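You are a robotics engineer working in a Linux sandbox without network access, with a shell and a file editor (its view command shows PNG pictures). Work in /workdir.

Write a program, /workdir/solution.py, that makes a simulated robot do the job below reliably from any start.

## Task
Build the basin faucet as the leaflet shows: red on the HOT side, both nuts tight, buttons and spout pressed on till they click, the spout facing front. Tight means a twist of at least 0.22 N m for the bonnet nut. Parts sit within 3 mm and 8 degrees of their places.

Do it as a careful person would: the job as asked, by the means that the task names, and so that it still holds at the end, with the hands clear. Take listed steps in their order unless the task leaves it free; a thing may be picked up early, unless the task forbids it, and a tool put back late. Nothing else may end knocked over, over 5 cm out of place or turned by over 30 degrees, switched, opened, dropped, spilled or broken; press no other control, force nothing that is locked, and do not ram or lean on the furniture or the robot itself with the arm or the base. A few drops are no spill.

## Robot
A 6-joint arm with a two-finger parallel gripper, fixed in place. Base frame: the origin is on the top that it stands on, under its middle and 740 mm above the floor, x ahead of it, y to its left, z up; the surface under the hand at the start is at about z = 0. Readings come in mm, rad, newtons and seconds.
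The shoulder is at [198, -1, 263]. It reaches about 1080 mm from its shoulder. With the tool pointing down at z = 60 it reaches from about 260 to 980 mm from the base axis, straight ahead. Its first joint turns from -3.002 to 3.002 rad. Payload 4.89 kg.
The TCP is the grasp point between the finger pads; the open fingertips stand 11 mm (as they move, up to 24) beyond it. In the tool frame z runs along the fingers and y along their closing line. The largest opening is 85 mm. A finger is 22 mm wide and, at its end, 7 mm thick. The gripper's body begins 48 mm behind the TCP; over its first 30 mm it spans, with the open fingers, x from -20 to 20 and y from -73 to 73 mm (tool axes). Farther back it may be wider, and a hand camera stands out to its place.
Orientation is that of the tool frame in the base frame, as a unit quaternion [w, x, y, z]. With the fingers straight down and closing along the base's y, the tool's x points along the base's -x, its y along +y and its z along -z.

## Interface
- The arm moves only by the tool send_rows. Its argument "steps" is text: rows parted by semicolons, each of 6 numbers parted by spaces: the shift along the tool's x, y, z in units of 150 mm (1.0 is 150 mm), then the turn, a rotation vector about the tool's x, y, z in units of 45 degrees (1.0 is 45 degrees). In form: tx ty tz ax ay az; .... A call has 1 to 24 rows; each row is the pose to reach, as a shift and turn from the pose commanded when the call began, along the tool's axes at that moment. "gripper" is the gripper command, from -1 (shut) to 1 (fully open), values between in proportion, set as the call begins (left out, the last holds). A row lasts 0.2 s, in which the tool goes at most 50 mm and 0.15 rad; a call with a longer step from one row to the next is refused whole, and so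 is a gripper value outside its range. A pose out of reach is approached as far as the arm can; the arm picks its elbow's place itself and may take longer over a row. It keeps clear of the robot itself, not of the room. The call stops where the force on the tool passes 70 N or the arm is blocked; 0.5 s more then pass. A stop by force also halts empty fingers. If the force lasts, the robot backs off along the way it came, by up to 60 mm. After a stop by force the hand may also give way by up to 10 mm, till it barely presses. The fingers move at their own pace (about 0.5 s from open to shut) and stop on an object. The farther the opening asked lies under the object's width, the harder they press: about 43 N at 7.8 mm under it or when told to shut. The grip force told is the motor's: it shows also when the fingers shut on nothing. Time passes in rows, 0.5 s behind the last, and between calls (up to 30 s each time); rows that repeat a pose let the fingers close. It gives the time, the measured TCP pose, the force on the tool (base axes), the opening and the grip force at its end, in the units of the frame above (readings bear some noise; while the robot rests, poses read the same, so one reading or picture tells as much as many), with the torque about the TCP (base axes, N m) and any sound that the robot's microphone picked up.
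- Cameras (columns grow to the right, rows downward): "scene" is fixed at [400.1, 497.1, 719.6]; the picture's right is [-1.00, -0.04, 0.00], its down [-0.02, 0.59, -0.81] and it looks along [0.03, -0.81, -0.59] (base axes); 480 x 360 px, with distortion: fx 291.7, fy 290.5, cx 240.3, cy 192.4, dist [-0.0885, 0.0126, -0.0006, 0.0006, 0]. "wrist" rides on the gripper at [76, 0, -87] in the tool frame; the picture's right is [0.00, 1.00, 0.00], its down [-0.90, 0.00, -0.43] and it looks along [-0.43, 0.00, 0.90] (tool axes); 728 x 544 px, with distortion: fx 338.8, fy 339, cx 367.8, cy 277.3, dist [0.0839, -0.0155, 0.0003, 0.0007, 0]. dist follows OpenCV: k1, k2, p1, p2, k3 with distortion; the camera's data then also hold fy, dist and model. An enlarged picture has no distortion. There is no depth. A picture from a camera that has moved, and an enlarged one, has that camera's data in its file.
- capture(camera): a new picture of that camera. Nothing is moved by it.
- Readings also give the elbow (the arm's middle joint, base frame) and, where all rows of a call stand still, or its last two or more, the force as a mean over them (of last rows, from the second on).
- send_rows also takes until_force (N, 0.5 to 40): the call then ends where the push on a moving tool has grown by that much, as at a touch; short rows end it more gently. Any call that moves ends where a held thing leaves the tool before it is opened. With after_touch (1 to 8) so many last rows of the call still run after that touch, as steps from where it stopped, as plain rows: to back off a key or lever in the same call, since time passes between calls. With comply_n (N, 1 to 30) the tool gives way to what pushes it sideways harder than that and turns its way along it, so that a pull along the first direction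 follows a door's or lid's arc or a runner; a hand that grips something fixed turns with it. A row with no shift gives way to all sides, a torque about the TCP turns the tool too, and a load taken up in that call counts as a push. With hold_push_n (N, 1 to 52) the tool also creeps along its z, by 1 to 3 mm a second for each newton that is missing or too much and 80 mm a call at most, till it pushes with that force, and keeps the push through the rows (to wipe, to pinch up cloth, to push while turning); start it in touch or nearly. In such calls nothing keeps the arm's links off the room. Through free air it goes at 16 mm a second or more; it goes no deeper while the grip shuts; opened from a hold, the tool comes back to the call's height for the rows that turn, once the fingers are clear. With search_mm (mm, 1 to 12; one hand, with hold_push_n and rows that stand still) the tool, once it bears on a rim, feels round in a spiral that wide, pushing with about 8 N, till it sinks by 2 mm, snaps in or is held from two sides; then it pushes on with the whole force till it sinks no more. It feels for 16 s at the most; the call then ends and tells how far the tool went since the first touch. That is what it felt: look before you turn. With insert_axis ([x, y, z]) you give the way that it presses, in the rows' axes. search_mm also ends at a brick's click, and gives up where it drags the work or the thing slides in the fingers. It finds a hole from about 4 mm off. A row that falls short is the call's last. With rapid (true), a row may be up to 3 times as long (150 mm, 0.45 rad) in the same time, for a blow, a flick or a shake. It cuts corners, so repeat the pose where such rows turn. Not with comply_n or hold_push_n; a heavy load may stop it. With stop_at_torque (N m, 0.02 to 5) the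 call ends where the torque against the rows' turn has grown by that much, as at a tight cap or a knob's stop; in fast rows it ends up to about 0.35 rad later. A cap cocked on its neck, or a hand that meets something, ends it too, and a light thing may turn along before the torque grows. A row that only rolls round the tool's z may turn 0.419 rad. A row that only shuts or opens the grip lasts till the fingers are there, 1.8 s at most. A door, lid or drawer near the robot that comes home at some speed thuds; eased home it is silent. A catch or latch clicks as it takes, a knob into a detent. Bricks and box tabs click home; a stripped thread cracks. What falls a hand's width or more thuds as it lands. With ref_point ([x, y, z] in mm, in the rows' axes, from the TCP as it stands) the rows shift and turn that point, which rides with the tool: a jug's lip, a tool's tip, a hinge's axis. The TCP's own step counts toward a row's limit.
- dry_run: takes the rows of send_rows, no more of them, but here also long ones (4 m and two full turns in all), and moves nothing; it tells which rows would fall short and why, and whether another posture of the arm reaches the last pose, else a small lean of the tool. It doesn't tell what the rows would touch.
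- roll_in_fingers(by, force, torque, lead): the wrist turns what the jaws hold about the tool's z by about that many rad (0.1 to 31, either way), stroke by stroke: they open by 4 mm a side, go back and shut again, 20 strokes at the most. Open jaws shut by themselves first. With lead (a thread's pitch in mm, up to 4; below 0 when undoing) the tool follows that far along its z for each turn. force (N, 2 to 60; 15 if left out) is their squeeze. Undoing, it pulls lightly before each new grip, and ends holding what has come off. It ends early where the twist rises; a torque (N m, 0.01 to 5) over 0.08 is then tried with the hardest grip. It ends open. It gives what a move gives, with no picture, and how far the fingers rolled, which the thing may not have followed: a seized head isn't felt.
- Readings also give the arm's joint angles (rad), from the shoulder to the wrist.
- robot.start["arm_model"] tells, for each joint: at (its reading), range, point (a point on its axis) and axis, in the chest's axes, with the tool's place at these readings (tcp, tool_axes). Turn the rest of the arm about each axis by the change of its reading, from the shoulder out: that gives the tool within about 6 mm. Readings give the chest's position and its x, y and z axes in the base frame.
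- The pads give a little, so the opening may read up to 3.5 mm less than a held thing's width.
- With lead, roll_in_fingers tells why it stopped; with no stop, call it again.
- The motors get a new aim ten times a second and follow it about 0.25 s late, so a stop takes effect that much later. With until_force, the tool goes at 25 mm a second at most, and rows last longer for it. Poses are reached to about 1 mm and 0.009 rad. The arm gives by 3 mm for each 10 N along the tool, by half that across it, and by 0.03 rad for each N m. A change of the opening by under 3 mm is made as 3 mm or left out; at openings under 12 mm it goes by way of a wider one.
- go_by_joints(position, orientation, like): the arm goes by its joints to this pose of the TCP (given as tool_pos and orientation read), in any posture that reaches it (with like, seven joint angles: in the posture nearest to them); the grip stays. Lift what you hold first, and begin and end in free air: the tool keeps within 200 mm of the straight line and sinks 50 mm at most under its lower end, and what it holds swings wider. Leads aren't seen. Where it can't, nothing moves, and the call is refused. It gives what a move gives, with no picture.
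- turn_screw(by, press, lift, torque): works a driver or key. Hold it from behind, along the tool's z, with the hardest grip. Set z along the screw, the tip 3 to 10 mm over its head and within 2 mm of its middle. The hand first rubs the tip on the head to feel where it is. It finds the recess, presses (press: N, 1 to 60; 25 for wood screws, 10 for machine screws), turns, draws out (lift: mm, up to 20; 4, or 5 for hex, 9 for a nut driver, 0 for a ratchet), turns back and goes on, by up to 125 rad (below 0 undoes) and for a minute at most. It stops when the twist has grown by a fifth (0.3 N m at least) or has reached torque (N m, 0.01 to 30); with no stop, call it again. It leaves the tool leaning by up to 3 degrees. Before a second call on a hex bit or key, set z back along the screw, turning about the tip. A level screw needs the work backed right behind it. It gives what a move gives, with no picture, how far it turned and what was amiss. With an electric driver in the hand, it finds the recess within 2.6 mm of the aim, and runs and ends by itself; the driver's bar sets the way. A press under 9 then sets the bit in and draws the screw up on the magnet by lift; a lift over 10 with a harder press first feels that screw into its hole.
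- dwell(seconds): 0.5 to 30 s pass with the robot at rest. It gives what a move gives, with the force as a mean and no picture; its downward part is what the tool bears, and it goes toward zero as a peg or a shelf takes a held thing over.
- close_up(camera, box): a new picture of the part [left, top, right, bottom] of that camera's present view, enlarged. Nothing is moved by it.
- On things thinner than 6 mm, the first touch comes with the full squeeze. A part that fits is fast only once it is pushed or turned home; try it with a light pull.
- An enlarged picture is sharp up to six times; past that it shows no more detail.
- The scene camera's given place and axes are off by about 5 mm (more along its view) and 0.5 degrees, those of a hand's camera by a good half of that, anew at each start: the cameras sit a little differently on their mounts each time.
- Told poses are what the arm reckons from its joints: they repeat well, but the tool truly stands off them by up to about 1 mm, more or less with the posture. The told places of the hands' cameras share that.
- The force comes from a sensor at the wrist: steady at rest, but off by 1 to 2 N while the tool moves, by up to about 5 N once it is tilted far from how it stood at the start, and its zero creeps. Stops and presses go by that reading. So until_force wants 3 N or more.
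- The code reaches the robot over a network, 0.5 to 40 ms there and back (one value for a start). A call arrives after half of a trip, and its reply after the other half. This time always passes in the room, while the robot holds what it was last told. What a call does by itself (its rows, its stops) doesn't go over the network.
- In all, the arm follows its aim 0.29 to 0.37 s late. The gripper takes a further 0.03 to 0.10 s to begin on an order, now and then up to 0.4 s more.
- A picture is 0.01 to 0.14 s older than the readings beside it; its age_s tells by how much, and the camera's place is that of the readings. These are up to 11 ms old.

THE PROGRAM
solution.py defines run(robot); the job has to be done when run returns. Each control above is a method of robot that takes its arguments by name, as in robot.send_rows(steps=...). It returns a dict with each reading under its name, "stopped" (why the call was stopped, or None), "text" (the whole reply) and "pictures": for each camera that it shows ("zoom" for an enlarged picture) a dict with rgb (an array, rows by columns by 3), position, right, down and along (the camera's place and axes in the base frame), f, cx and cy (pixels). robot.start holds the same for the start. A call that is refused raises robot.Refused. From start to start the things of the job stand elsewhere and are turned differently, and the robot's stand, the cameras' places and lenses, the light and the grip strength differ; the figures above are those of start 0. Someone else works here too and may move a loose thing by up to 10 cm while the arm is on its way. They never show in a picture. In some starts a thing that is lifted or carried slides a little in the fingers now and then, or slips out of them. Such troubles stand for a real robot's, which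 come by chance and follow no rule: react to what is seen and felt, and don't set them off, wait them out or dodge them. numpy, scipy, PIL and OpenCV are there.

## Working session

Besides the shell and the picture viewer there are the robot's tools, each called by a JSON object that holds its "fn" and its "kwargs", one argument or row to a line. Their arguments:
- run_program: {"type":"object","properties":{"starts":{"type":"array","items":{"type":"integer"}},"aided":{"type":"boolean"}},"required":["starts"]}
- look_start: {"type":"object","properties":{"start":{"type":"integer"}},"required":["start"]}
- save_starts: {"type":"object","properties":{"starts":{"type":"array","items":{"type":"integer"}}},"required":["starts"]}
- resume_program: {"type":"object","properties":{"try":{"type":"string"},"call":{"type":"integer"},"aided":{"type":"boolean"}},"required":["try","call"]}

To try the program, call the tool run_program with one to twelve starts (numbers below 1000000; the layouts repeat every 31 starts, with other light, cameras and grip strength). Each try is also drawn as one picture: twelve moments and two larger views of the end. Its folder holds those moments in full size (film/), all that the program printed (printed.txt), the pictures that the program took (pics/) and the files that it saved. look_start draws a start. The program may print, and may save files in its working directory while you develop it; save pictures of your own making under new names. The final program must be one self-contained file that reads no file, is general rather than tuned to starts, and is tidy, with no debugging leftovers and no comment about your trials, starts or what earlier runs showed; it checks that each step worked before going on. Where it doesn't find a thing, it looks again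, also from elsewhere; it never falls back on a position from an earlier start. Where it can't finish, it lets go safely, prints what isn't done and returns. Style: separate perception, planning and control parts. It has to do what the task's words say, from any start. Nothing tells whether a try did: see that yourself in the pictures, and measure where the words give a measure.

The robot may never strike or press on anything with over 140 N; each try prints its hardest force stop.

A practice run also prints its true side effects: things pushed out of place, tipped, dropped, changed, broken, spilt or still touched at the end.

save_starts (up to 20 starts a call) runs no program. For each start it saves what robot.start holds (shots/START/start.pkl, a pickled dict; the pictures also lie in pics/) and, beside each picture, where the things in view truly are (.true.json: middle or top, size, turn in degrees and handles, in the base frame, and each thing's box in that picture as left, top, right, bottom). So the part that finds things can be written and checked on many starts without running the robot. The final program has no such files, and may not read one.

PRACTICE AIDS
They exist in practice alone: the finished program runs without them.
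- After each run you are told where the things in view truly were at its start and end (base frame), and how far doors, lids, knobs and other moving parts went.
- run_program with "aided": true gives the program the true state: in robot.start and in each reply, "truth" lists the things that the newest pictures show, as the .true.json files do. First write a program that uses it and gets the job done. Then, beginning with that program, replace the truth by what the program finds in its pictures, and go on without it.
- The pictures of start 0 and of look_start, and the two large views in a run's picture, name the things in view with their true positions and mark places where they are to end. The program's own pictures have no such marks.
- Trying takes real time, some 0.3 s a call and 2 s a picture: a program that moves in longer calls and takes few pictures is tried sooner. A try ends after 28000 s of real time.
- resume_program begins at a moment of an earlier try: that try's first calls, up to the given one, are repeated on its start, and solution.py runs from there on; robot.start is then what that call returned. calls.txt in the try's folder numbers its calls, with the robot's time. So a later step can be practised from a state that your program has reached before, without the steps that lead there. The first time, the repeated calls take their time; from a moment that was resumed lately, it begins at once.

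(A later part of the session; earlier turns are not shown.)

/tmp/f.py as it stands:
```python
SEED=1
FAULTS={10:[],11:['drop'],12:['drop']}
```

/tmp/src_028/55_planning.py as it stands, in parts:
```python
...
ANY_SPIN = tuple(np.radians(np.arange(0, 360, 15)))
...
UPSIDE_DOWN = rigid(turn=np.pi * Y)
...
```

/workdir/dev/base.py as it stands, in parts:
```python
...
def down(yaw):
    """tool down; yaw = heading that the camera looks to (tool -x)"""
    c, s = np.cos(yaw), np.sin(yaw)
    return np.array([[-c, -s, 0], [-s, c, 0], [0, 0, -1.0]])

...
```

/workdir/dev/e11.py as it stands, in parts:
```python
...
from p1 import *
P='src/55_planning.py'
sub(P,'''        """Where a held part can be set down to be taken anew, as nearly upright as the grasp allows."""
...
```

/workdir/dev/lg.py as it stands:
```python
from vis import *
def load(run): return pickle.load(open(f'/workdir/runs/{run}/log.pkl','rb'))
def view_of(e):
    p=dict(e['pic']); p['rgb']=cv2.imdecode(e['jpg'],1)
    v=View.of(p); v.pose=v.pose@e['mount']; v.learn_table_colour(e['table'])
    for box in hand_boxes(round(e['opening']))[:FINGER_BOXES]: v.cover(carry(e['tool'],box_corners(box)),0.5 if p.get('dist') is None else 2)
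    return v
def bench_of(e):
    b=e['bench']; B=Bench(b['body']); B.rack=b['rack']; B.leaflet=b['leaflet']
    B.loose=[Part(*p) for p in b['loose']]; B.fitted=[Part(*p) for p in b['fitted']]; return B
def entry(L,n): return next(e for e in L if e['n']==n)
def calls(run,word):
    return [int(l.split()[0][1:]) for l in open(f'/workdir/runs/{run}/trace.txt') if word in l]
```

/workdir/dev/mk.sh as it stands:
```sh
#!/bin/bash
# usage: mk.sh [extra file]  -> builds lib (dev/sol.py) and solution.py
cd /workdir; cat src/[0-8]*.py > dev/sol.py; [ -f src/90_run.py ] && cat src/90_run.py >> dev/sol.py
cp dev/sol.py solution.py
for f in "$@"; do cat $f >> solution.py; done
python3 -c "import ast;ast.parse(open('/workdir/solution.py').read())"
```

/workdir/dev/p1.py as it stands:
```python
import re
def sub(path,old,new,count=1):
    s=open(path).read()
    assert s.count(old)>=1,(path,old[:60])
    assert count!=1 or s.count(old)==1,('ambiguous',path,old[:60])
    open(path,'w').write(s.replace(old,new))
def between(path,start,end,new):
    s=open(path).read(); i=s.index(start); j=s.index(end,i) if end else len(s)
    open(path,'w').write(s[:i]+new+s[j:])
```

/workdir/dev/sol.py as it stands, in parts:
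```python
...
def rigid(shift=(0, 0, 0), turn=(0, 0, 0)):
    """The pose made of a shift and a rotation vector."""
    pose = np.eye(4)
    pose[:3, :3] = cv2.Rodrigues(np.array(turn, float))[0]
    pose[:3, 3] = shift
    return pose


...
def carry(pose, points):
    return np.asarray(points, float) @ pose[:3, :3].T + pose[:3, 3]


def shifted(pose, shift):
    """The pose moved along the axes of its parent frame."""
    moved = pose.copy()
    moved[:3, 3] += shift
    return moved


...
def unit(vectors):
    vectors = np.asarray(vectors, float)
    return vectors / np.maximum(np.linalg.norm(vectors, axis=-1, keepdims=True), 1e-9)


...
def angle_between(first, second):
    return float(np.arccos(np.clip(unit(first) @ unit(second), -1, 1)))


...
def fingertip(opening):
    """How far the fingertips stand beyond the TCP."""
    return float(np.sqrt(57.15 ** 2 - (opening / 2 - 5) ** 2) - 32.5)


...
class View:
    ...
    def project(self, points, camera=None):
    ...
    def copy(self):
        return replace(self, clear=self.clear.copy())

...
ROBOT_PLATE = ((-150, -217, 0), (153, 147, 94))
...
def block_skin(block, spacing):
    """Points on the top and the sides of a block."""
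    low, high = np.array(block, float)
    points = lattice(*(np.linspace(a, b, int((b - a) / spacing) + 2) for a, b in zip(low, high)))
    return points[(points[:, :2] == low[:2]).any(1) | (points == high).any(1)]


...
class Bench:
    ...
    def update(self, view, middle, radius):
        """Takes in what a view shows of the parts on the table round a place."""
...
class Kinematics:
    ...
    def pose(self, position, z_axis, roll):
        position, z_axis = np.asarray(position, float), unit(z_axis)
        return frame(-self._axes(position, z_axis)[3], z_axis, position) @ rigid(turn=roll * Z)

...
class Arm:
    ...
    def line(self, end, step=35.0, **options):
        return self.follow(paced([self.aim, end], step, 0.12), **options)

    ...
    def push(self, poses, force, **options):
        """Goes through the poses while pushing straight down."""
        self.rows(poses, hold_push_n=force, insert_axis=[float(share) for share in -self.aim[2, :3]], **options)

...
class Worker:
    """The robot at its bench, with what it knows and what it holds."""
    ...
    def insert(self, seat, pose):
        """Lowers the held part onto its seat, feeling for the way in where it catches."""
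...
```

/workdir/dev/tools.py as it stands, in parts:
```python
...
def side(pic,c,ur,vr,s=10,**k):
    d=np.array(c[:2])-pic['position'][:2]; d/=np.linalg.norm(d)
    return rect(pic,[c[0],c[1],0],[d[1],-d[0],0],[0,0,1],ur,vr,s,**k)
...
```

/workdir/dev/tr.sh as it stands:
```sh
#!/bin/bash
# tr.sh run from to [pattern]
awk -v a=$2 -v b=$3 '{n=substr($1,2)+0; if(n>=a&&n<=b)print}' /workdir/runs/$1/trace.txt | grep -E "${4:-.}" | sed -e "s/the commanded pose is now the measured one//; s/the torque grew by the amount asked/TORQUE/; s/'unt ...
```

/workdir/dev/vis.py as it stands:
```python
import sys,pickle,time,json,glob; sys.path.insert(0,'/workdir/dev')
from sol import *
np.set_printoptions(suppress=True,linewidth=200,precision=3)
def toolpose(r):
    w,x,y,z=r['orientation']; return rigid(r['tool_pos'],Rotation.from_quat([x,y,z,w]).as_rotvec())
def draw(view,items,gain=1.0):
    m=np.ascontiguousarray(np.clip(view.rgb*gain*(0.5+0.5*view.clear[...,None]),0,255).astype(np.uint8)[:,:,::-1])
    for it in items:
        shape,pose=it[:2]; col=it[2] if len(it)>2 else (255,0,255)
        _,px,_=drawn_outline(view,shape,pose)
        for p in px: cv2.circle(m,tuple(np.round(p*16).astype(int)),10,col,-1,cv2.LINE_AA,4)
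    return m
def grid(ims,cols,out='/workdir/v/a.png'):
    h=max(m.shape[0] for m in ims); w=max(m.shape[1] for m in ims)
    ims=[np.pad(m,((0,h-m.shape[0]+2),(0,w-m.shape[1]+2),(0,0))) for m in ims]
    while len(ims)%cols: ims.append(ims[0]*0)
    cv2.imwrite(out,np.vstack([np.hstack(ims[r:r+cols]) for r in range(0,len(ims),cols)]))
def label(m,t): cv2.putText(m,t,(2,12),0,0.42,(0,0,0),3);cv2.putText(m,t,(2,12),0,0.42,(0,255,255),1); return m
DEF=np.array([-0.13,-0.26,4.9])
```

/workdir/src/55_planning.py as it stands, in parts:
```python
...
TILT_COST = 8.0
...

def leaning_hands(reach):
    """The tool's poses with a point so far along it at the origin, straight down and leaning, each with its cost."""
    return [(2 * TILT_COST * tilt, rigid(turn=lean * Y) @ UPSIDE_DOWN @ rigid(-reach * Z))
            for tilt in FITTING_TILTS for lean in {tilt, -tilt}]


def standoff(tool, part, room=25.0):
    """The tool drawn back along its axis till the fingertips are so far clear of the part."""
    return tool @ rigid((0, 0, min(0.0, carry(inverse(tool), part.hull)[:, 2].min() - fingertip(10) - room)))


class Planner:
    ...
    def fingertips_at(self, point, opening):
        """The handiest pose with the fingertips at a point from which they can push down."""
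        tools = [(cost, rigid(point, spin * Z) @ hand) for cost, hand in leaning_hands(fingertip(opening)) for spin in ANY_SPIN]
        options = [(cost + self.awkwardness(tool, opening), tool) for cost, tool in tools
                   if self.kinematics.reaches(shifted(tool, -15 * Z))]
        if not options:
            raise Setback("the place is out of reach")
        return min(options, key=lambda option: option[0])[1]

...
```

```bash
cd /workdir; n=$(grep -n "build_in red button" runs/031_start87/trace.txt | head -1 | sed 's/.*\[\([0-9]*\) .*/\1/'); echo $n; W=230 dev/tr.sh 031_start87 $n $((n+62))
```

```text
449
[449 694s] truth [('handle', (-51.7, 0.2), 84.0, 0, -135.0), ('button', (-51.7, 0.2), 102.0, 0, -35.0), ('et nut', (-51.7, 0.2), 57.0, 0, -99.0)]
[449 694s] part_on_axis -> red button@[-51.8 -0.6 102.7] lean0.1 q0.80 
[449 694s] inspect red button on the HOT side -> red button@[-51.8 -0.6 102.7] lean0.1 q0.80 
[449 694s] build_in red button on the HOT side -> None (3.3s)
[451 697s] truth [('button', (112.0, 174.4), 0.0, 0, 59.0)]
[451 697s] bench blue bu[111 174]0.93
[452 697s] truth [('button', (112.0, 174.4), 0.0, 0, 59.0)]
[452 697s] pinpoint -> blue button@[111.2 174.5 -0.2] lean0.0 q1.00 
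[452 697s] grasps blue button@[111.2 174.5 -0.2] lean0.0 q0.93 blue button on the COLD side -> [Grasp(c4.3 o36 w18 fit1 tilt12 [-7.46 0. 27.36]), Grasp(c4.3 o36 w18 fit1 tilt12 [-7.46 0. 27.36]), Grasp(c4.5 o36 w18 fit1 tilt12 [ 7
[455 702s] truth [('button', (112.0, 174.4), 0.0, 0, 59.0)]
[455 702s] pinpoint -> blue button@[110.7 174.6 -0.2] lean0.0 q1.00 
[456 703s] send 2 [108. 179.8 64.1] j6 -0.539 F [0.9, 1.3, -0.3] Mz 0.05 w 36.5 g 0.1 
[457 706s] send 9 {uf: 6} [111.3 173.2 27.3] j6 -0.55 F [-1.0, -0.1, -0.1] Mz 0.0 w 36.5 g 0.1 
[458 707s] send 1 {g: -1.0} [111.3 173.2 27.4] j6 -0.55 F [-0.5, 0.5, 0.1] Mz 0.01 w 17.5 g 38.0 
[459 707s] truth [('button', (111.3, 173.6), 0.0, 0, 60.0)]
[459 707s] fit_in_hand -> blue button@[110. 174.3 -0.2] lean0.1 q0.89 
[459 707s] fit_slipped -> blue button@[109.6 175. -2.5] lean2.1 q0.91 
[459 707s] check_load 3.50 -> True 
[462 712s] truth [('handle', (53.0, 0.4), 84.0, 0, 135.0), ('et nut', (52.3, -0.4), 57.0, 0, 32.0), ('button', (52.3, -0.3), 145.0, 0, 60.0)]
[462 712s] fit_in_hand -> blue button@[ 52. 0.1 145. ] lean0.1 q0.88 
[462 712s] fit_slipped -> blue button@[ 51.7 0.8 142.7] lean2.4 q0.90 
[462 712s] check_load -> True 
[463 713s] send 2 [ 53.3 -0.9 172.6] j6 -0.323 F [0.2, 0.5, 0.4] Mz 0.03 w 17.5 g 37.9 
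[463 713s] bring blue button on the COLD side -> Placing(c0.6 o36 seat1 [ 52. 0. 103.5]) 
[464 716s] send 13 {uf: 5} [ 52.8 -0.4 137.3] j6 -0.321 F [1.8, -0.2, -0.3] Mz 0.0 w 17.5 g 38.0 stopped in row 12: touch
[465 718s] send 4 {uf: 7} [ 52.8 -0.4 130.9] j6 -0.321 F [-0.9, 0.8, 2.2] Mz 0.03 w 17.5 g 37.2 stopped in row 4: touch
[466 719s] send 1 {g: -0.15} [ 52.8 -0.4 130.9] j6 -0.321 F [-0.6, 0.7, 0.1] Mz 0.02 w 36.7 g 0.0 
[468 720s] truth [('handle', (53.0, 0.4), 84.0, 0, 135.0), ('et nut', (52.3, -0.4), 57.0, 0, 32.0), ('button', (53.0, 0.4), 104.0, 0, 60.0)]
[468 720s] part_on_axis -> blue button@[ 52.5 -0.6 105.7] lean0.1 q0.82 
[468 720s] inspect blue button on the COLD side -> blue button@[ 52.5 -0.6 105.7] lean0.1 q0.82 
[469 721s] send 2 {g: -1.0} [ 50. 4.4 165.2] j6 -0.314 F [0.3, 0.5, 0.1] Mz 0.02 w 0.0 g 30.3 
[470 722s] send 2 [ 49.7 4.5 149.6] j6 -0.304 F [0.4, 1.2, 0.0] Mz 0.06 w 0.0 g 30.6 
[471 724s] send 7 {uf: 12} [ 49.3 6.2 142.3] j6 -0.304 F [0.2, 1.4, 3.6] Mz 0.02 w 0.0 g 27.9 stopped in row 7: touch
[472 726s] send 6 {uf: 20} [ 49.1 6.8 141.9] j6 -0.302 F [1.0, 1.3, 0.8] Mz 0.04 w 0.0 g 28.3 stopped in row 5: touch
[473 727s] send 7 {uf: 30} [ 48.6 7.7 141.8] j6 -0.302 F [-0.2, 0.6, 5.1] Mz 0.0 w 0.0 g 28.2 stopped in row 6: touch
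[474 730s] send 9 {uf: 40} [ 48.7 7.9 141.7] j6 -0.302 F [0.0, 1.1, 6.0] Mz 0.0 w 0.0 g 28.1 stopped in row 8: touch
[475 733s] send 15 {'hold_push_n': 50.0} [ 48.6 8.4 140.4] j6 -0.298 F [-6.3, 3.5, 49.2] Mz -0.01 w 0.0 g 28.1 
[477 734s] truth [('handle', (53.0, 0.4), 84.0, 0, 135.0), ('et nut', (52.3, -0.4), 57.0, 0, 32.0), ('button', (52.3, 1.1), 104.0, 0, 58.0)]
[477 734s] part_on_axis -> blue button@[ 52.4 -0.5 105. ] lean0.1 q0.77 
[477 734s] inspect blue button on the COLD side -> blue button@[ 52.4 -0.5 105. ] lean0.1 q0.77 
[477 734s] SETBACK the blue button didn't click
[479 736s] truth [('handle', (53.0, 0.4), 84.0, 0, 135.0), ('et nut', (52.3, -0.4), 57.0, 0, 32.0), ('button', (52.3, 1.1), 104.0, 0, 58.0)]
[479 736s] part_on_axis -> blue button@[ 51.9 -0.3 103.7] lean0.1 q0.72 
[479 736s] inspect blue button on the COLD side 30 -> blue button@[ 51.9 -0.3 103.7] lean0.1 q0.72 
[480 736s] truth [('handle', (53.0, 0.4), 84.0, 0, 135.0), ('et nut', (52.3, -0.4), 57.0, 0, 32.0), ('button', (52.3, 1.1), 104.0, 0, 58.0)]
[480 736s] part_on_axis -> blue button@[ 52.2 -0.4 104.5] lean0.0 q0.75 
[480 736s] inspect blue button on the COLD side -> blue button@[ 52.2 -0.4 104.5] lean0.0 q0.75 
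[482 739s] send 2 [ 49.8 3.5 148.1] j6 -0.312 F [0.5, 1.4, 0.3] Mz 0.04 w 0.0 g 30.3 
[483 741s] send 7 {uf: 12} [ 49.3 4.3 142.4] j6 -0.311 F [-1.2, 1.0, 4.1] Mz 0.01 w 0.0 g 27.8 stopped in row 6: touch
[484 742s] send 6 {uf: 20} [ 49.3 4.3 142.4] j6 -0.311 F [-0.2, 1.4, 4.5] Mz 0.03 w 0.0 g 27.7 stopped in row 5: touch
[485 744s] send 8 {uf: 30} [ 49.3 4.4 142.4] j6 -0.311 F [-0.3, 1.5, 3.8] Mz 0.03 w 0.0 g 27.6 stopped in row 6: touch
[486 746s] send 9 {uf: 40} [ 49.3 4.5 142.3] j6 -0.311 F [-0.9, 1.1, 5.6] Mz 0.01 w 0.0 g 28.3 stopped in row 7: touch
[487 750s] send 15 {'hold_push_n': 50.0} [ 49.2 5. 141.2] j6 -0.307 F [-7.9, 4.8, 49.2] Mz -0.01 w 0.0 g 28.1 
[489 751s] truth [('handle', (53.0, 0.4), 84.0, 0, 136.0), ('et nut', (52.3, -0.4), 57.0, 0, 32.0), ('button', (52.3, 1.1), 104.0, 0, 58.0)]
[489 751s] part_on_axis -> blue button@[ 52.3 -0.3 104.3] lean0.1 q0.70 
[489 751s] inspect blue button on the COLD side -> blue button@[ 52.3 -0.3 104.3] lean0.1 q0.70 
[489 751s] SETBACK the blue button didn't click
[491 753s] truth [('handle', (53.0, 0.4), 84.0, 0, 136.0), ('et nut', (52.3, -0.4), 57.0, 0, 32.0), ('button', (52.3, 1.1), 104.0, 0, 58.0)]
[491 753s] part_on_axis -> blue button@[ 51.8 0.3 105.1] lean0.0 q0.84 
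[491 753s] inspect blue button on the COLD side 30 -> blue button@[ 51.8 0.3 105.1] lean0.0 q0.84 
[492 753s] truth [('handle', (53.0, 0.4), 84.0, 0, 136.0), ('et nut', (52.3, -0.4), 57.0, 0, 32.0), ('button', (52.3, 1.1), 104.0, 0, 58.0)]
[492 753s] part_on_axis -> blue button@[ 51.9 0. 105.9] lean0.0 q0.84 
[492 753s] inspect blue button on the COLD side -> blue button@[ 51.9 0. 105.9] lean0.0 q0.84 
[494 756s] send 2 [ 49.6 3.8 149.4] j6 -0.307 F [0.0, 1.6, 0.7] Mz 0.06 w 0.0 g 30.4 
[495 758s] send 7 {uf: 12} [ 48.8 5.5 142.5] j6 -0.307 F [-1.1, 1.4, 3.3] Mz 0.01 w 0.0 g 28.4 stopped in row 7: touch
[496 759s] send 6 {uf: 20} [ 48.8 5.9 142.5] j6 -0.307 F [-1.4, 1.5, 2.2] Mz 0.01 w 0.0 g 27.8 stopped in row 5: touch
[497 761s] send 7 {uf: 30} [ 48.6 6.3 142.1] j6 -0.307 F [0.0, 0.3, 1.7] Mz 0.02 w 0.0 g 28.3 stopped in row 6: touch
[498 763s] send 9 {uf: 40} [ 48.2 6.7 142. ] j6 -0.305 F [-0.6, 1.6, 5.2] Mz 0.04 w 0.0 g 27.9 stopped in row 8: touch
[499 767s] send 15 {'hold_push_n': 50.0} [ 48.1 7.1 140.2] j6 -0.302 F [-6.7, 4.2, 49.3] Mz 0.02 w 0.0 g 28.0 
[501 768s] truth [('handle', (53.0, 0.4), 84.0, 0, 135.0), ('et nut', (52.3, -0.4), 57.0, 0, 32.0), ('button', (53.0, 0.4), 104.0, 0, 57.0)]
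[501 768s] part_on_axis -> blue button@[ 51.9 -0.2 103.1] lean0.1 q0.80 
[501 768s] inspect blue button on the COLD side -> blue button@[ 51.9 -0.2 103.1] lean0.1 q0.80 
[501 768s] SETBACK the blue button didn't click
[503 770s] truth [('handle', (53.0, 0.4), 84.0, 0, 135.0), ('et nut', (52.3, -0.4), 57.0, 0, 32.0), ('button', (53.0, 0.4), 104.0, 0, 57.0)]
[503 770s] part_on_axis -> blue button@[ 51.7 0.3 103.4] lean0.0 q0.92 
[503 770s] inspect blue button on the COLD side 30 -> blue button@[ 51.7 0.3 103.4] lean0.0 q0.92 
[504 770s] truth [('handle', (53.0, 0.4), 84.0, 0, 135.0), ('et nut', (52.3, -0.4), 57.0, 0, 32.0), ('button', (53.0, 0.4), 104.0, 0, 57.0)]
[504 770s] part_on_axis -> blue button@[ 51.7 0.2 103.6] lean0.0 q0.91 
[504 770s] inspect blue button on the COLD side -> blue button@[ 51.7 0.2 103.6] lean0.0 q0.91 
[506 772s] send 2 [ 49.1 3.9 146.8] j6 -0.304 F [0.1, 1.2, 0.4] Mz 0.04 w 0.0 g 30.5 
[507 774s] send 7 {uf: 12} [ 48.6 4.9 142.5] j6 -0.302 F [-0.1, 0.9, 3.8] Mz 0.02 w 0.0 g 27.8 stopped in row 6: touch
[508 776s] send 7 {uf: 20} [ 48.5 5. 142.4] j6 -0.302 F [0.2, 1.6, 3.9] Mz 0.04 w 0.0 g 27.6 stopped in row 6: touch
[509 778s] send 8 {uf: 30} [ 48.5 5.1 142.4] j6 -0.302 F [0.7, 1.4, 3.4] Mz 0.04 w 0.0 g 28.0 stopped in row 6: touch
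[510 780s] send 10 {uf: 40} [ 48.4 5.2 142.4] j6 -0.302 F [0.3, 1.7, 4.1] Mz 0.04 w 0.0 g 27.7 stopped in row 8: touch
[511 783s] send 15 {'hold_push_n': 50.0} [ 48.3 5.6 140.7] j6 -0.298 F [-6.8, 4.5, 49.6] Mz -0.02 w 0.0 g 28.3 
```

```bash
cd /workdir; W=200 dev/tr.sh 031_start72 0 2000 'SETBACK|build_in|grasps red b|search' | tail -28; ls runs/031_start72/film | head -20
```

```text
[41 85s] build_in red cartridge on the HOT side -> None (4.1s)
[59 112s] build_in blue cartridge on the COLD side -> None (4.1s)
[128 219s] build_in nut on the HOT side -> None (4.2s)
[197 328s] build_in nut on the COLD side -> None (3.4s)
[216 360s] build_in cover on the HOT side -> None (5.0s)
[235 388s] build_in cover on the COLD side -> None (4.1s)
[270 453s] build_in handle on the HOT side -> None (11.9s)
[288 482s] build_in handle on the COLD side -> None (5.4s)
[291 486s] grasps red button@[358.3 10.9 -0.2] lean0.0 q0.80 red button on the HOT side -> [Grasp(c1.4 o36 w18 fit1 tilt0 [ 0. 0. 27.51]), Grasp(c1.5 o36 w18 fit1 tilt0 [ 0. 0. 27.51]), Grasp(c1.6 o36
[294 489s] SETBACK the red button is no longer where it was
[304 506s] grasps red button@[395.2 -55.8 0.1] lean0.0 q0.70 red button on the HOT side -> [] 
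[304 506s] SETBACK there is no room to take the red button
[365 627s] search red button [ 165.93 -224.2 180.3 ] -> None (11.4s)
[373 646s] grasps red button@[395.3 -55.7 -0. ] lean0.0 q0.67 red button on the HOT side -> [] 
[373 646s] SETBACK there is no room to take the red button
[434 774s] search red button [ 165.43 -224. 180.3 ] -> None (12.8s)
[442 794s] grasps red button@[395.1 -55.7 0.6] lean0.0 q0.66 red button on the HOT side -> [] 
[442 794s] SETBACK there is no room to take the red button
[503 922s] search red button [ 165.53 -223.5 180.4 ] -> None (13.0s)
[511 941s] grasps red button@[395.2 -55.7 0.3] lean0.0 q0.63 red button on the HOT side -> [] 
[511 941s] SETBACK there is no room to take the red button
[571 1060s] search red button [ 165.53 -223.5 180.3 ] -> None (10.2s)
[579 1079s] grasps red button@[395.2 -55.5 0.1] lean0.0 q0.60 red button on the HOT side -> [] 
[579 1079s] SETBACK there is no room to take the red button
[640 1208s] search red button [ 165.33 -223.9 180.3 ] -> None (13.9s)
[648 1226s] grasps red button@[395.2 -55.8 0.4] lean0.0 q0.65 red button on the HOT side -> [] 
[648 1226s] SETBACK there is no room to take the red button
[648 1226s] SETBACK the red button on the HOT side failed 7 times
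00_0s.png
01_39s.png
02_95s.png
03_151s.png
04_209s.png
05_296s.png
06_417s.png
07_576s.png
08_751s.png
09_932s.png
10_1089s.png
11_1232s.png
```

```bash
cd /workdir; W=200 dev/tr.sh 031_start87 425 449 'send|grasps|inspect'; for r in runs/031*; do echo $r; grep -E "heard.*(snap|click)" $r/trace.txt | sed -e "s/the commanded pose is now the measured one//; s/'until_force'/uf/; s/   */ /g" | cut -c1-220; done | grep -v "nut" | head -60
```

```text
[426 662s] grasps red button@[291.5 174. -0.3] lean0.0 q0.88 red button on the HOT side -> [Grasp(c1.4 o36 w18 fit1 tilt0 [ 0. -0. 27.51]), Grasp(c1.4 o36 w18 fit1 tilt0 [ 0. -0. 27.51]), Grasp(c1.4 o
[430 666s] send 2 [291.6 174.3 64.8] j6 -0.374 F [0.1, 0.3, 0.2] Mz 0.01 w 35.5 g 0.0 
[431 669s] send 9 {uf: 6} [291.6 174.2 27.7] j6 -0.374 F [-0.3, 0.3, -0.6] Mz 0.0 w 35.5 g 0.0 
[432 670s] send 1 {g: -1.0} [291.6 174.2 27.7] j6 -0.374 F [0.1, 1.1, -0.6] Mz 0.0 w 17.5 g 37.1 
[437 678s] send 2 [-52.2 0.4 173.3] j6 -0.499 F [-0.3, -0.2, -0.1] Mz -0.01 w 17.5 g 37.4 
[438 681s] send 13 {uf: 5} [-52.1 0.4 137.7] j6 -0.499 F [0.0, 1.0, -1.6] Mz -0.01 w 17.5 g 37.8 stopped in row 12: touch
[439 683s] send 4 {uf: 7} [-52.1 0.8 131.3] j6 -0.499 F [-0.8, 1.4, 0.3] Mz -0.01 w 17.5 g 37.4 stopped in row 4: touch
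[440 684s] send 1 {g: -0.15} [-52.1 0.8 131.2] j6 -0.499 F [-1.0, 1.5, -0.5] Mz -0.02 w 36.7 g 0.0 
[442 685s] inspect red button on the HOT side -> red button@[-52.2 0.1 103.5] lean0.1 q0.82 
[443 686s] send 2 {g: -1.0} [-52.3 0.5 162.8] j6 -0.499 F [-0.1, 0.4, -0.7] Mz 0.0 w 0.0 g 30.7 
[444 687s] send 2 [-52.4 0.7 148.3] j6 -0.499 F [0.0, 0.7, -0.4] Mz 0.0 w 0.0 g 31.1 
[445 689s] send 7 {uf: 12} [-52.5 1. 142.1] j6 -0.499 F [-1.1, 1.3, 0.4] Mz -0.01 w 0.0 g 28.0 stopped in row 5: touch
[446 690s] send 6 {uf: 20} [-52.7 1.1 142.1] j6 -0.499 F [-1.8, 1.6, 1.9] Mz 0.0 w 0.0 g 28.3 stopped in row 5: touch
[447 692s] send 8 {uf: 30} [-52.5 0.9 140.9] j6 -0.497 F [-1.3, 0.7, 1.7] Mz -0.01 w 0.0 g 28.2 heard: snap | stopped in row 7: touch
[449 694s] inspect red button on the HOT side -> red button@[-51.8 -0.6 102.7] lean0.1 q0.80 
runs/031_start62
[315 571s] send 8 {uf: 30} [-52.5 0. 141.4] j6 -1.456 F [-0.1, 1.3, 2.5] Mz 0.02 w 0.0 g 35.9 heard: snap | stopped in row 8: touch
[342 610s] send 7 {uf: 20} [ 52.2 0.4 141.6] j6 -1.585 F [0.9, 0.1, 0.2] Mz 0.03 w 0.0 g 36.9 heard: snap | stopped in row 5: touch
[391 715s] send 15 {uf: 30} [ -0.2 -9.4 176.5] j6 -2.283 F [-1.0, -0.6, -1.6] Mz -0.01 w 16.0 g 46.4 heard: snap | stopped in row 7: touch
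runs/031_start65
[329 524s] send 7 {uf: 20} [-52.2 -0.3 141.8] j6 -1.984 F [0.3, 0.1, 0.2] Mz 0.02 w 0.0 g 33.9 heard: snap | stopped in row 6: touch
[357 561s] send 8 {uf: 30} [ 51.9 -0.7 141.5] j6 -2.107 F [-0.1, 1.0, 1.3] Mz 0.02 w 0.0 g 31.6 heard: snap | stopped in row 7: touch
[406 656s] send 12 {uf: 12} [ 0.4 -9.2 177.7] j6 -2.293 F [-1.5, 2.6, -1.4] Mz -0.02 w 16.1 g 41.4 heard: snap | stopped in row 4: touch
runs/031_start66
[310 489s] send 6 {uf: 20} [-53. 0.8 140.8] j6 0.11 F [-1.8, 1.2, 1.4] Mz 0.02 w 0.0 g 30.5 heard: snap | stopped in row 6: touch
[334 520s] send 7 {uf: 12} [ 51.4 1. 141. ] j6 -0.283 F [-1.1, 0.1, -0.1] Mz 0.0 w 0.0 g 32.8 heard: snap | stopped in row 7: touch
[482 765s] send 13 {uf: 20} [ -0.5 -8.6 176.3] j6 -2.278 F [-1.7, 0.4, -2.5] Mz 0.04 w 16.0 g 40.7 heard: snap | stopped in row 5: touch
runs/031_start68
[345 567s] send 3 {'hold_push_n': 12, 'search_mm': 2} [-51.9 0.5 129.7] j6 -1.712 F [0.4, 0.7, 0.9] Mz 0.02 w 17.6 g 43.2 the tool went since the first touch: [-0.2, 0.4, -7.8] | heard: snap | stopped in row 3: it sank a
[371 600s] send 7 {uf: 20} [ 52.3 -0.3 141.3] j6 -2.114 F [0.4, 0.4, 0.3] Mz 0.02 w 0.0 g 35.3 heard: snap | stopped in row 6: touch
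[418 697s] send 12 {uf: 12} [ 0.3 -8.8 176.5] j6 -2.292 F [-2.2, -2.4, -0.8] Mz 0.06 w 16.0 g 43.5 heard: snap | stopped in row 5: touch
runs/031_start72
runs/031_start75
[354 647s] send 6 {uf: 20} [-52.3 1.1 141.4] j6 0.347 F [-1.4, 1.9, 0.0] Mz 0.02 w 0.0 g 35.3 heard: snap | stopped in row 5: touch
[379 679s] send 8 {uf: 30} [ 50.9 1. 141.3] j6 0.101 F [-0.8, 2.1, 4.4] Mz 0.04 w 0.0 g 34.1 heard: snap | stopped in row 7: touch
[427 773s] send 13 {uf: 20} [ 0.3 -9.1 177.1] j6 -2.639 F [-2.7, 5.2, -1.0] Mz 0.03 w 16.0 g 43.8 heard: snap | stopped in row 5: touch
runs/031_start76
[366 613s] send 7 {uf: 20} [-53. 0.1 141.2] j6 -0.269 F [0.2, 0.4, 0.0] Mz 0.02 w 0.0 g 34.4 heard: snap | stopped in row 6: touch
[390 643s] send 6 {uf: 20} [ 52. -0. 141.1] j6 -0.449 F [0.5, 0.0, 1.2] Mz 0.01 w 0.0 g 33.0 heard: snap | stopped in row 6: touch
[491 824s] send 15 {uf: 30} [ -0.3 -8.1 174. ] j6 -2.431 F [-0.5, -1.1, -5.9] Mz 0.0 w 15.9 g 42.2 heard: snap | stopped in row 8: touch
runs/031_start77
[358 603s] send 3 {'hold_push_n': 12, 'search_mm': 2} [-51.1 -0.5 129.6] j6 2.335 F [0.1, 0.0, 0.9] Mz -0.01 w 18.0 g 45.1 the tool went since the first touch: [-0.7, 1.8, -9.5] | heard: snap | stopped in row 3: it sank 
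[388 645s] send 8 {uf: 30} [ 51.9 0.4 141.2] j6 2.171 F [-0.4, -1.0, 3.2] Mz -0.01 w 0.0 g 35.3 heard: snap | stopped in row 7: touch
[442 753s] send 3 {'hold_push_n': 12, 'search_mm': 2} [ -0.1 -9.6 177.8] j6 -2.433 F [0.0, -1.0, 0.5] Mz -0.02 w 16.0 g 44.9 the tool went since the first touch: [0.7, 2.3, -19.1] | heard: snap | stopped in row 3: it san
runs/031_start78
[373 578s] send 6 {uf: 20} [-52.7 0.5 141.4] j6 -1.318 F [-0.6, -1.0, 0.4] Mz 0.01 w 0.0 g 29.5 heard: snap | stopped in row 5: touch
[398 609s] send 6 {uf: 20} [ 51.3 -0.4 141.7] j6 -1.154 F [-0.1, 0.2, 1.7] Mz 0.02 w 0.0 g 27.3 heard: snap | stopped in row 5: touch
[446 705s] send 13 {uf: 20} [ 0.4 -9.5 177.8] j6 -2.143 F [-0.5, 0.4, -2.4] Mz 0.04 w 16.1 g 36.2 heard: snap | stopped in row 5: touch
runs/031_start87
[447 692s] send 8 {uf: 30} [-52.5 0.9 140.9] j6 -0.497 F [-1.3, 0.7, 1.7] Mz -0.01 w 0.0 g 28.2 heard: snap | stopped in row 7: touch
runs/031_start88
[438 737s] send 3 {'hold_push_n': 12, 'search_mm': 2} [-51.4 0.2 129.7] j6 1.431 F [0.3, -0.5, 1.5] Mz -0.01 w 17.6 g 44.7 the tool went since the first touch: [-0.6, 1.0, -8.5] | heard: snap | stopped in row 3: it sank 
[464 769s] send 7 {uf: 12} [ 51.3 0.2 140.9] j6 1.295 F [-0.5, -0.4, 0.4] Mz -0.03 w 0.0 g 35.4 heard: snap | stopped in row 6: touch
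[512 864s] send 13 {uf: 20} [ 0.3 -9.6 177.1] j6 -2.276 F [-2.4, 0.2, -1.2] Mz -0.02 w 16.1 g 43.6 heard: snap | stopped in row 5: touch
runs/031_start90
[305 550s] send 7 {uf: 12} [-52.5 0.9 141.7] j6 -0.576 F [1.1, 0.1, 0.0] Mz 0.0 w 0.0 g 23.6 heard: snap | stopped in row 5: touch
[322 572s] send 13 {uf: 5} [ 52.5 -0. 130.6] j6 -0.422 F [0.6, -2.1, -2.8] Mz 0.01 w 17.6 g 28.9 heard: snap | stopped in row 13: touch
[373 698s] send 3 {'hold_push_n': 12, 'search_mm': 3} [ 0.3 -9.3 176.6] j6 -2.855 F [2.7, -2.6, 0.5] Mz 0.0 w 16.0 g 29.6 the tool went since the first touch: [1.4, 0.6, -19.5] | heard: snap | stopped in row 3: it sank a
```

```bash
cd /workdir; grep -n "button" src/10_shapes.py; sed -n 1,60p src/10_shapes.py | head -5; ls runs/031_start87/pics | tail -12
```

```text
195:def button_shape(colour):
250:    "red button": button_shape("red"),
251:    "blue button": button_shape("blue"),
265:TOPPLED_LEANS = {"red cartridge": (82, 100), "blue cartridge": (82, 100), "red button": (90, 180),
266:                 "blue button": (90, 180), "nut": (90, 180), "cover": (90, 180), "handle": (), "seal": (90,),
# =====================================================================================================================
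# Models: the solids that pictures are compared with and that the hand has to keep clear of
# =====================================================================================================================


577_zoom.json
577_zoom.png
578_zoom.json
578_zoom.png
588_zoom.json
588_zoom.png
590_zoom.json
590_zoom.png
591_zoom.json
591_zoom.png
600_zoom.json
600_zoom.png
```

```bash
cd /workdir; sed -n 195,203p src/10_shapes.py; sed -n 545,556p runs/031_start87/calls.txt | cut -c1-150; grep -n "" runs/031_start87/calls.txt | sed -n 466,472p | cut -c1-200; cat dev/x_rod.py | head -30
```

```text
def button_shape(colour):
    return Shape(Turned((0, 9, "any"), (4.3, 9), (4.3, 0, colour, CREASE), (9, 0), (9, 10), (8.5, 13.5), (5, 14.7),
                        (0, 15.2)), spacing=0.8)


HANDLE_HEIGHT = 18.0


def handle_shape():
545 827.2 s send_rows
546 829.2 s send_rows
547 832.9 s send_rows
548 834.2 s send_rows
549 834.2 s close_up
550 836.0 s send_rows
551 837.9 s send_rows
466:466 718.6 s send_rows
467:467 719.9 s send_rows
468:468 720.0 s close_up
469:469 721.2 s send_rows
470:470 722.3 s send_rows
471:471 724.2 s send_rows
472:472 725.6 s send_rows

def _truth(w,name):
    r=w.arm.robot.capture(camera='wrist')
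    t=[x for x in r['truth'] if x['name']==name]
    return (_b(t[0]['centre']),t[0]['tilt'],t[0]['foot_top_z']) if t else None
def _run(robot):
    w=Worker(robot); w.find_bench(); w.survey(); seat=LEAFLET_STEPS[-1]; part=None; arm=w.arm
    for ax,d in ((1,0),(1,2.5),(1,-2.5),(0,2.5),(0,-2.5),(1,3.5),(1,-3.5),(1,2),(0,0)):
        w.take(part or w.find('rod'),seat); pl=w.bring(seat)
        w.lower(pl.pose,5,-3)
        if d: w.go_straight(shifted(arm.aim,d*unit(arm.aim[:3,ax]*[1,1,0])))
        w.insert(seat,pl.pose); w.release(pl.opening)
        out=[_truth(w,'lift rod')]
        for k in range(3): robot.dwell(seconds=20); out.append(_truth(w,'lift rod'))
        _p('RES',ax,d,out)
        part=w.inspect(seat)
    _p('RES',_d(w.feel_for(part,seat)),_truth(w,'lift rod'))
```

View /workdir/runs/031_start87/pics/600_zoom.png

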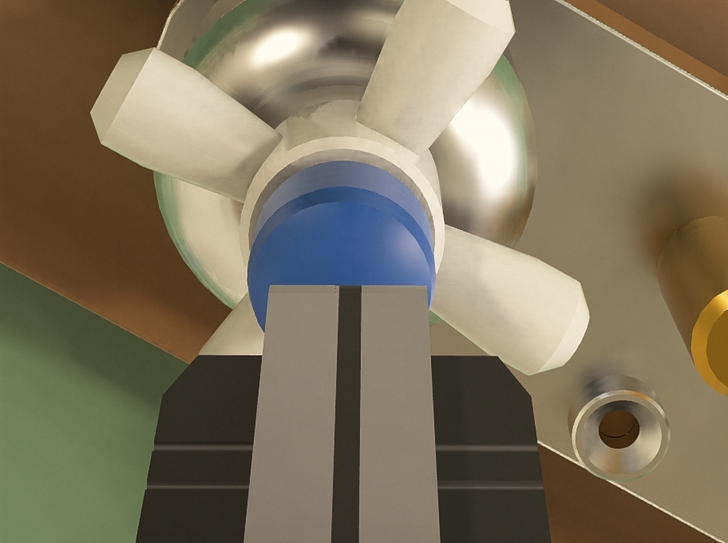

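```bash
cd /workdir; cat > dev/x_btn.py <<'E'

def _run(robot):
    st=_pk.load(open('/workdir/shots/25/start.pkl','rb')); st.update({k:v for k,v in robot.start.items() if k not in('pictures','arm_model')})
    robot.start=st
    w=Worker(robot); arm=w.arm; K=w.kinematics
    def btn():
        r=robot.capture(camera='wrist'); t=min((x for x in r['truth'] if x['name']=='index button'),key=lambda x:np.hypot(x['centre'][0]-289,x['centre'][1]+9)); print(t['centre'],t['foot_top_z'],t['tilt']); return t
    t=btn(); top=np.array([*t['centre'][:2],119.2])
    hand=arm.pose.copy(); hand[:3,3]=0
    edge=carry(hand,(11*np.sign(-hand[2,0]),0,fingertip(0)))
    print('lean',np.degrees(angle_between(hand[:3,2],-Z)),hand[2,:3],edge)
    tool=shifted(hand,top-edge+MODE*unit(edge*[1,1,0]))
    arm.line(shifted(tool,20*Z),opening=0); arm.line(shifted(tool,4*Z))
    arm.line(shifted(tool,-5*Z),2.5,until_force=5)
    for f in (10,15,20,25,30,35,40,45,52):
        arm.push([arm.aim]*10,f); print(f,arm.pose[:3,3].round(1),arm.force,arm.moment,arm.sounds)
        if arm.sounds: break
    arm.line(shifted(tool,30*Z)); btn()
E
echo "MODE=0" > /tmp/f.py; dev/mk.sh dev/dbg.py /tmp/f.py dev/x_btn.py
```

```text
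(no output)
```

{"fn": "resume_program", "kwargs": {
  "try": "031_start87",
  "call": 468,
  "aided": true
}}

```text
start 87: the program ran to its end; ended at 739 s after 11 calls; force stops 0; side effects: none; picture: runs/032_start87/film.png
truly, at the start (base frame, mm): valve cartridge middle [500.0, 179.0, 37.0], turned -123.0 degrees; trim cover middle [305.0, 166.0, 17.0], turned 98.0 degrees; cross handle middle [257.0, -165.0, 9.0], turned -177.0 degrees; valve cartridge middle [669.0, 33.0, 37.0], turned 109.0 degrees; trim cover middle [301.0, -272.0, 17.0], turned -172.0 degrees; cross handle middle [415.0, -74.0, 9.0], turned 127.0 degrees; spout seal middle [699.0, 82.0, 5.0], turned -129.0 degrees; lift rod middle [591.0, 157.0, 63.0], turned -139.0 degrees; bonnet nut middle [337.0, 283.0, 7.0], turned 54.0 degrees; index button middle [241.0, -301.0, 8.0], turned -110.0 degrees; bonnet nut middle [489.0, 255.0, 7.0], turned -70.0 degrees; index button middle [369.0, -174.0, 8.0], turned 59.0 degrees; swan spout middle [579.0, 90.0, 98.0], turned 41.0 degrees; leaflet middle [569.0, -220.0, 133.0], turned -132.0 degrees
truly, at the end (base frame, mm): trim cover middle [362.0, 65.0, 67.0], turned 84.0 degrees; cross handle middle [362.0, 65.0, 93.0], turned -135.0 degrees; trim cover middle [288.0, -9.0, 67.0], turned 143.0 degrees; cross handle middle [288.0, -9.0, 93.0], turned 135.0 degrees; spout seal middle [699.0, 82.0, 5.0], turned -129.0 degrees; lift rod middle [591.0, 157.0, 63.0], turned -139.0 degrees; index button middle [362.0, 65.0, 110.0], turned -35.0 degrees; index button middle [289.0, -9.0, 110.0], turned 60.0 degrees; swan spout middle [579.0, 90.0, 98.0], turned 41.0 degrees; leaflet middle [569.0, -220.0,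 133.0], turned -132.0 degrees; valve rack middle [611.0, 175.0, 22.0], turned -139.0 degrees
[288.0, -9.0, 111.0] [104.0, 119.0] 0
lean 12.098503411450956 [ 0.21  0.01 -0.98] [  5.49  -1.28 -26.19]
10 [283.9  -7.7 143.5] [-1.7  1.8  9.9] [-0.15 -0.07  0.04] []
15 [284.1  -8.  143.3] [-1.9  1.5 16.1] [-0.15 -0.08  0.03] []
20 [284.4  -8.  142.7] [-2.9  2.6 20.3] [-0.22 -0.09  0.06] []
25 [284.4  -8.  142.6] [-4.3  2.4 23.9] [-0.12 -0.08  0.03] []
30 [284.1  -7.8 142.2] [-4.8  3.1 27.5] [-0.09  0.    0.04] ['heard: snap']
[289.0, -9.0, 110.0] [102.0, 117.0] 0
```

```bash
cd /workdir; cat > dev/e12.py <<'E'
import sys; sys.path.insert(0,'dev')
from p1 import *
P='src/55_planning.py'
between(P,'def leaning_hands(','def standoff(','''def leaning_hands(reach, half_width=0.0):
    """The tool's poses, straight down and leaning, each with its cost. At the origin is a point so far along the tool,
    and in a leaning hand so far towards its lower side."""
    return [(2 * TILT_COST * tilt, rigid(turn=lean * Y) @ UPSIDE_DOWN @ rigid((np.sign(lean) * half_width, 0, -reach)))
            for tilt in FITTING_TILTS for lean in {tilt, -tilt}]


''')
sub(P,'''        """The handiest pose with the fingertips at a point from which they can push down."""
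        tools = [(cost, rigid(point, spin * Z) @ hand) for cost, hand in leaning_hands(fingertip(opening)) for spin in ANY_SPIN]
''','''        """The handiest pose with the lowest part of the fingertips at a point from which they can push down."""
        tools = [(cost, rigid(point, spin * Z) @ hand)
                 for cost, hand in leaning_hands(fingertip(opening), 10.5) for spin in ANY_SPIN]
''')
E
python dev/e12.py; dev/mk.sh; cd dev; cat > /tmp/a.py <<'E'
import sys; sys.path.insert(0,'/workdir/dev')
from lg import *
for c,h in leaning_hands(24.6,10.5): print(c, carry(h,[(11,0,24.6),(-11,0,24.6)]).round(1).tolist())
L=load('031_start72'); print([ (e['n'], 'wide' if e['pic'].get('dist') is not None else 'zoom') for e in L if 290<e['n']<306])
E
python /tmp/a.py; grep -n -i "layout\|def " vis.py | head -20
```

```text
0.0 [[-11.0, 0.0, 0.0], [11.0, 0.0, 0.0]]
3.351032163829113 [[-21.0, 0.0, 4.5], [0.5, 0.0, -0.1]]
3.351032163829113 [[-0.5, 0.0, -0.1], [21.0, 0.0, 4.5]]
6.702064327658226 [[-19.6, 0.0, 8.7], [0.5, 0.0, -0.2]]
6.702064327658226 [[-0.5, 0.0, -0.2], [19.6, 0.0, 8.7]]
[(291, 'zoom'), (294, 'zoom'), (297, 'wide'), (299, 'wide'), (300, 'zoom'), (302, 'zoom'), (304, 'zoom')]
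4:def toolpose(r):
6:def draw(view,items,gain=1.0):
13:def grid(ims,cols,out='/workdir/v/a.png'):
18:def label(m,t): cv2.putText(m,t,(2,12),0,0.42,(0,0,0),3);cv2.putText(m,t,(2,12),0,0.42,(0,255,255),1); return m
```

```bash
cd /workdir/dev; cat > /tmp/a.py <<'E'
import sys; sys.path.insert(0,'/workdir/dev')
from lg import *
L=load('031_start72')
ims=[]
for n in (297,299,300,302):
    e=entry(L,n); v=view_of(e); m=cv2.imdecode(e['jpg'],1)[:,:,::-1].copy()
    if n<300:
        for p in v.project(block_skin(ROBOT_PLATE,12)):
            if np.isfinite(p).all() and abs(p).max()<3000: cv2.circle(m,tuple(int(x) for x in p),1,(0,255,255),-1)
    ims.append(m); print(n,e['tool'][:3,3].round())
cv2.imwrite('/workdir/v/a.png',np.vstack([np.hstack(ims[:2]),np.hstack(ims[2:])]))
E
python /tmp/a.py
```

```text
297 [ 193. -268.  141.]
299 [ 166. -223.  140.]
300 [ 166. -223.  140.]
302 [ 166. -224.  140.]
```

View /workdir/v/a.png

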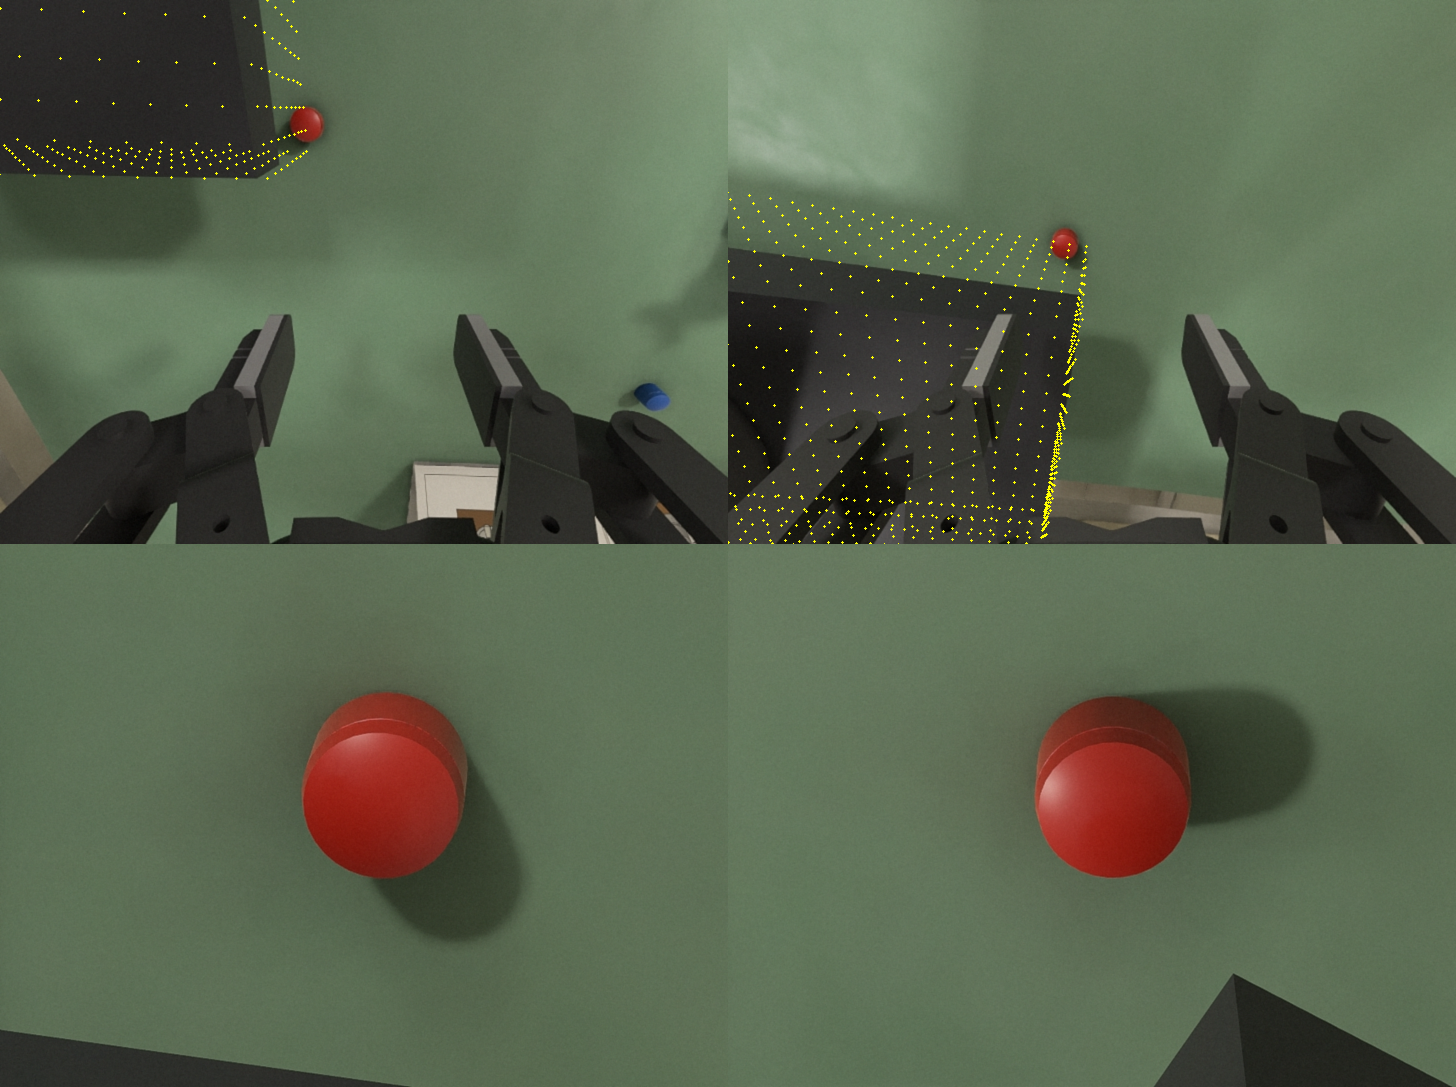

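```bash
cd /workdir/dev; cat > /tmp/a.py <<'E'
import sys; sys.path.insert(0,'/workdir/dev')
from lg import *
ims=[]
for run in ('031_start72','031_start87','031_start77'):
    L=load(run); c=[]
    for e in L:
        if e['pic'].get('dist') is None: continue
        v=view_of(e); p=v.project(np.array([(150,-217,50),(150,147,50),(-100,-217,50)]))
        ok=((p>60)&(p<[660,480])).all(1)&(((np.array([(150,-217,50),(150,147,50),(-100,-217,50)])-v.eye)@v.pose[:3,2])>0)
        if ok.any(): c.append((e,ok))
    print(run,[(e['n'],ok.astype(int).tolist()) for e,ok in c][:12])
    for e,ok in c[:2]:
        v=view_of(e); m=(255*(cv2.imdecode(e['jpg'],1)[:,:,::-1]/255.)**0.6).astype(np.uint8).copy()
        for p in v.project(block_skin(ROBOT_PLATE,30)):
            if np.isfinite(p).all() and abs(p).max()<3000: cv2.circle(m,tuple(int(x) for x in p),1,(0,255,255),-1)
        ims.append(label(m,f"{run} {e['n']}"))
while len(ims)%2: ims.append(ims[0]*0)
cv2.imwrite('/workdir/v/a.png',np.vstack([np.hstack(ims[i:i+2]) for i in range(0,len(ims),2)]))
E
python /tmp/a.py
```

```text
031_start72 [(17, [1, 0, 0]), (199, [1, 0, 0]), (237, [1, 0, 0]), (290, [1, 0, 0]), (297, [1, 0, 0]), (299, [1, 0, 0]), (307, [1, 0, 1]), (309, [1, 1, 1]), (312, [1, 0, 1]), (324, [1, 0, 0]), (326, [1, 0, 1]), (339, [0, 1, 0])]
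031_start87 [(17, [1, 0, 1]), (20, [0, 1, 0]), (24, [1, 0, 0]), (367, [1, 0, 0]), (387, [1, 0, 0])]
031_start77 [(17, [1, 0, 1]), (240, [1, 0, 0]), (283, [1, 0, 0]), (323, [1, 0, 0]), (342, [1, 0, 0])]
```

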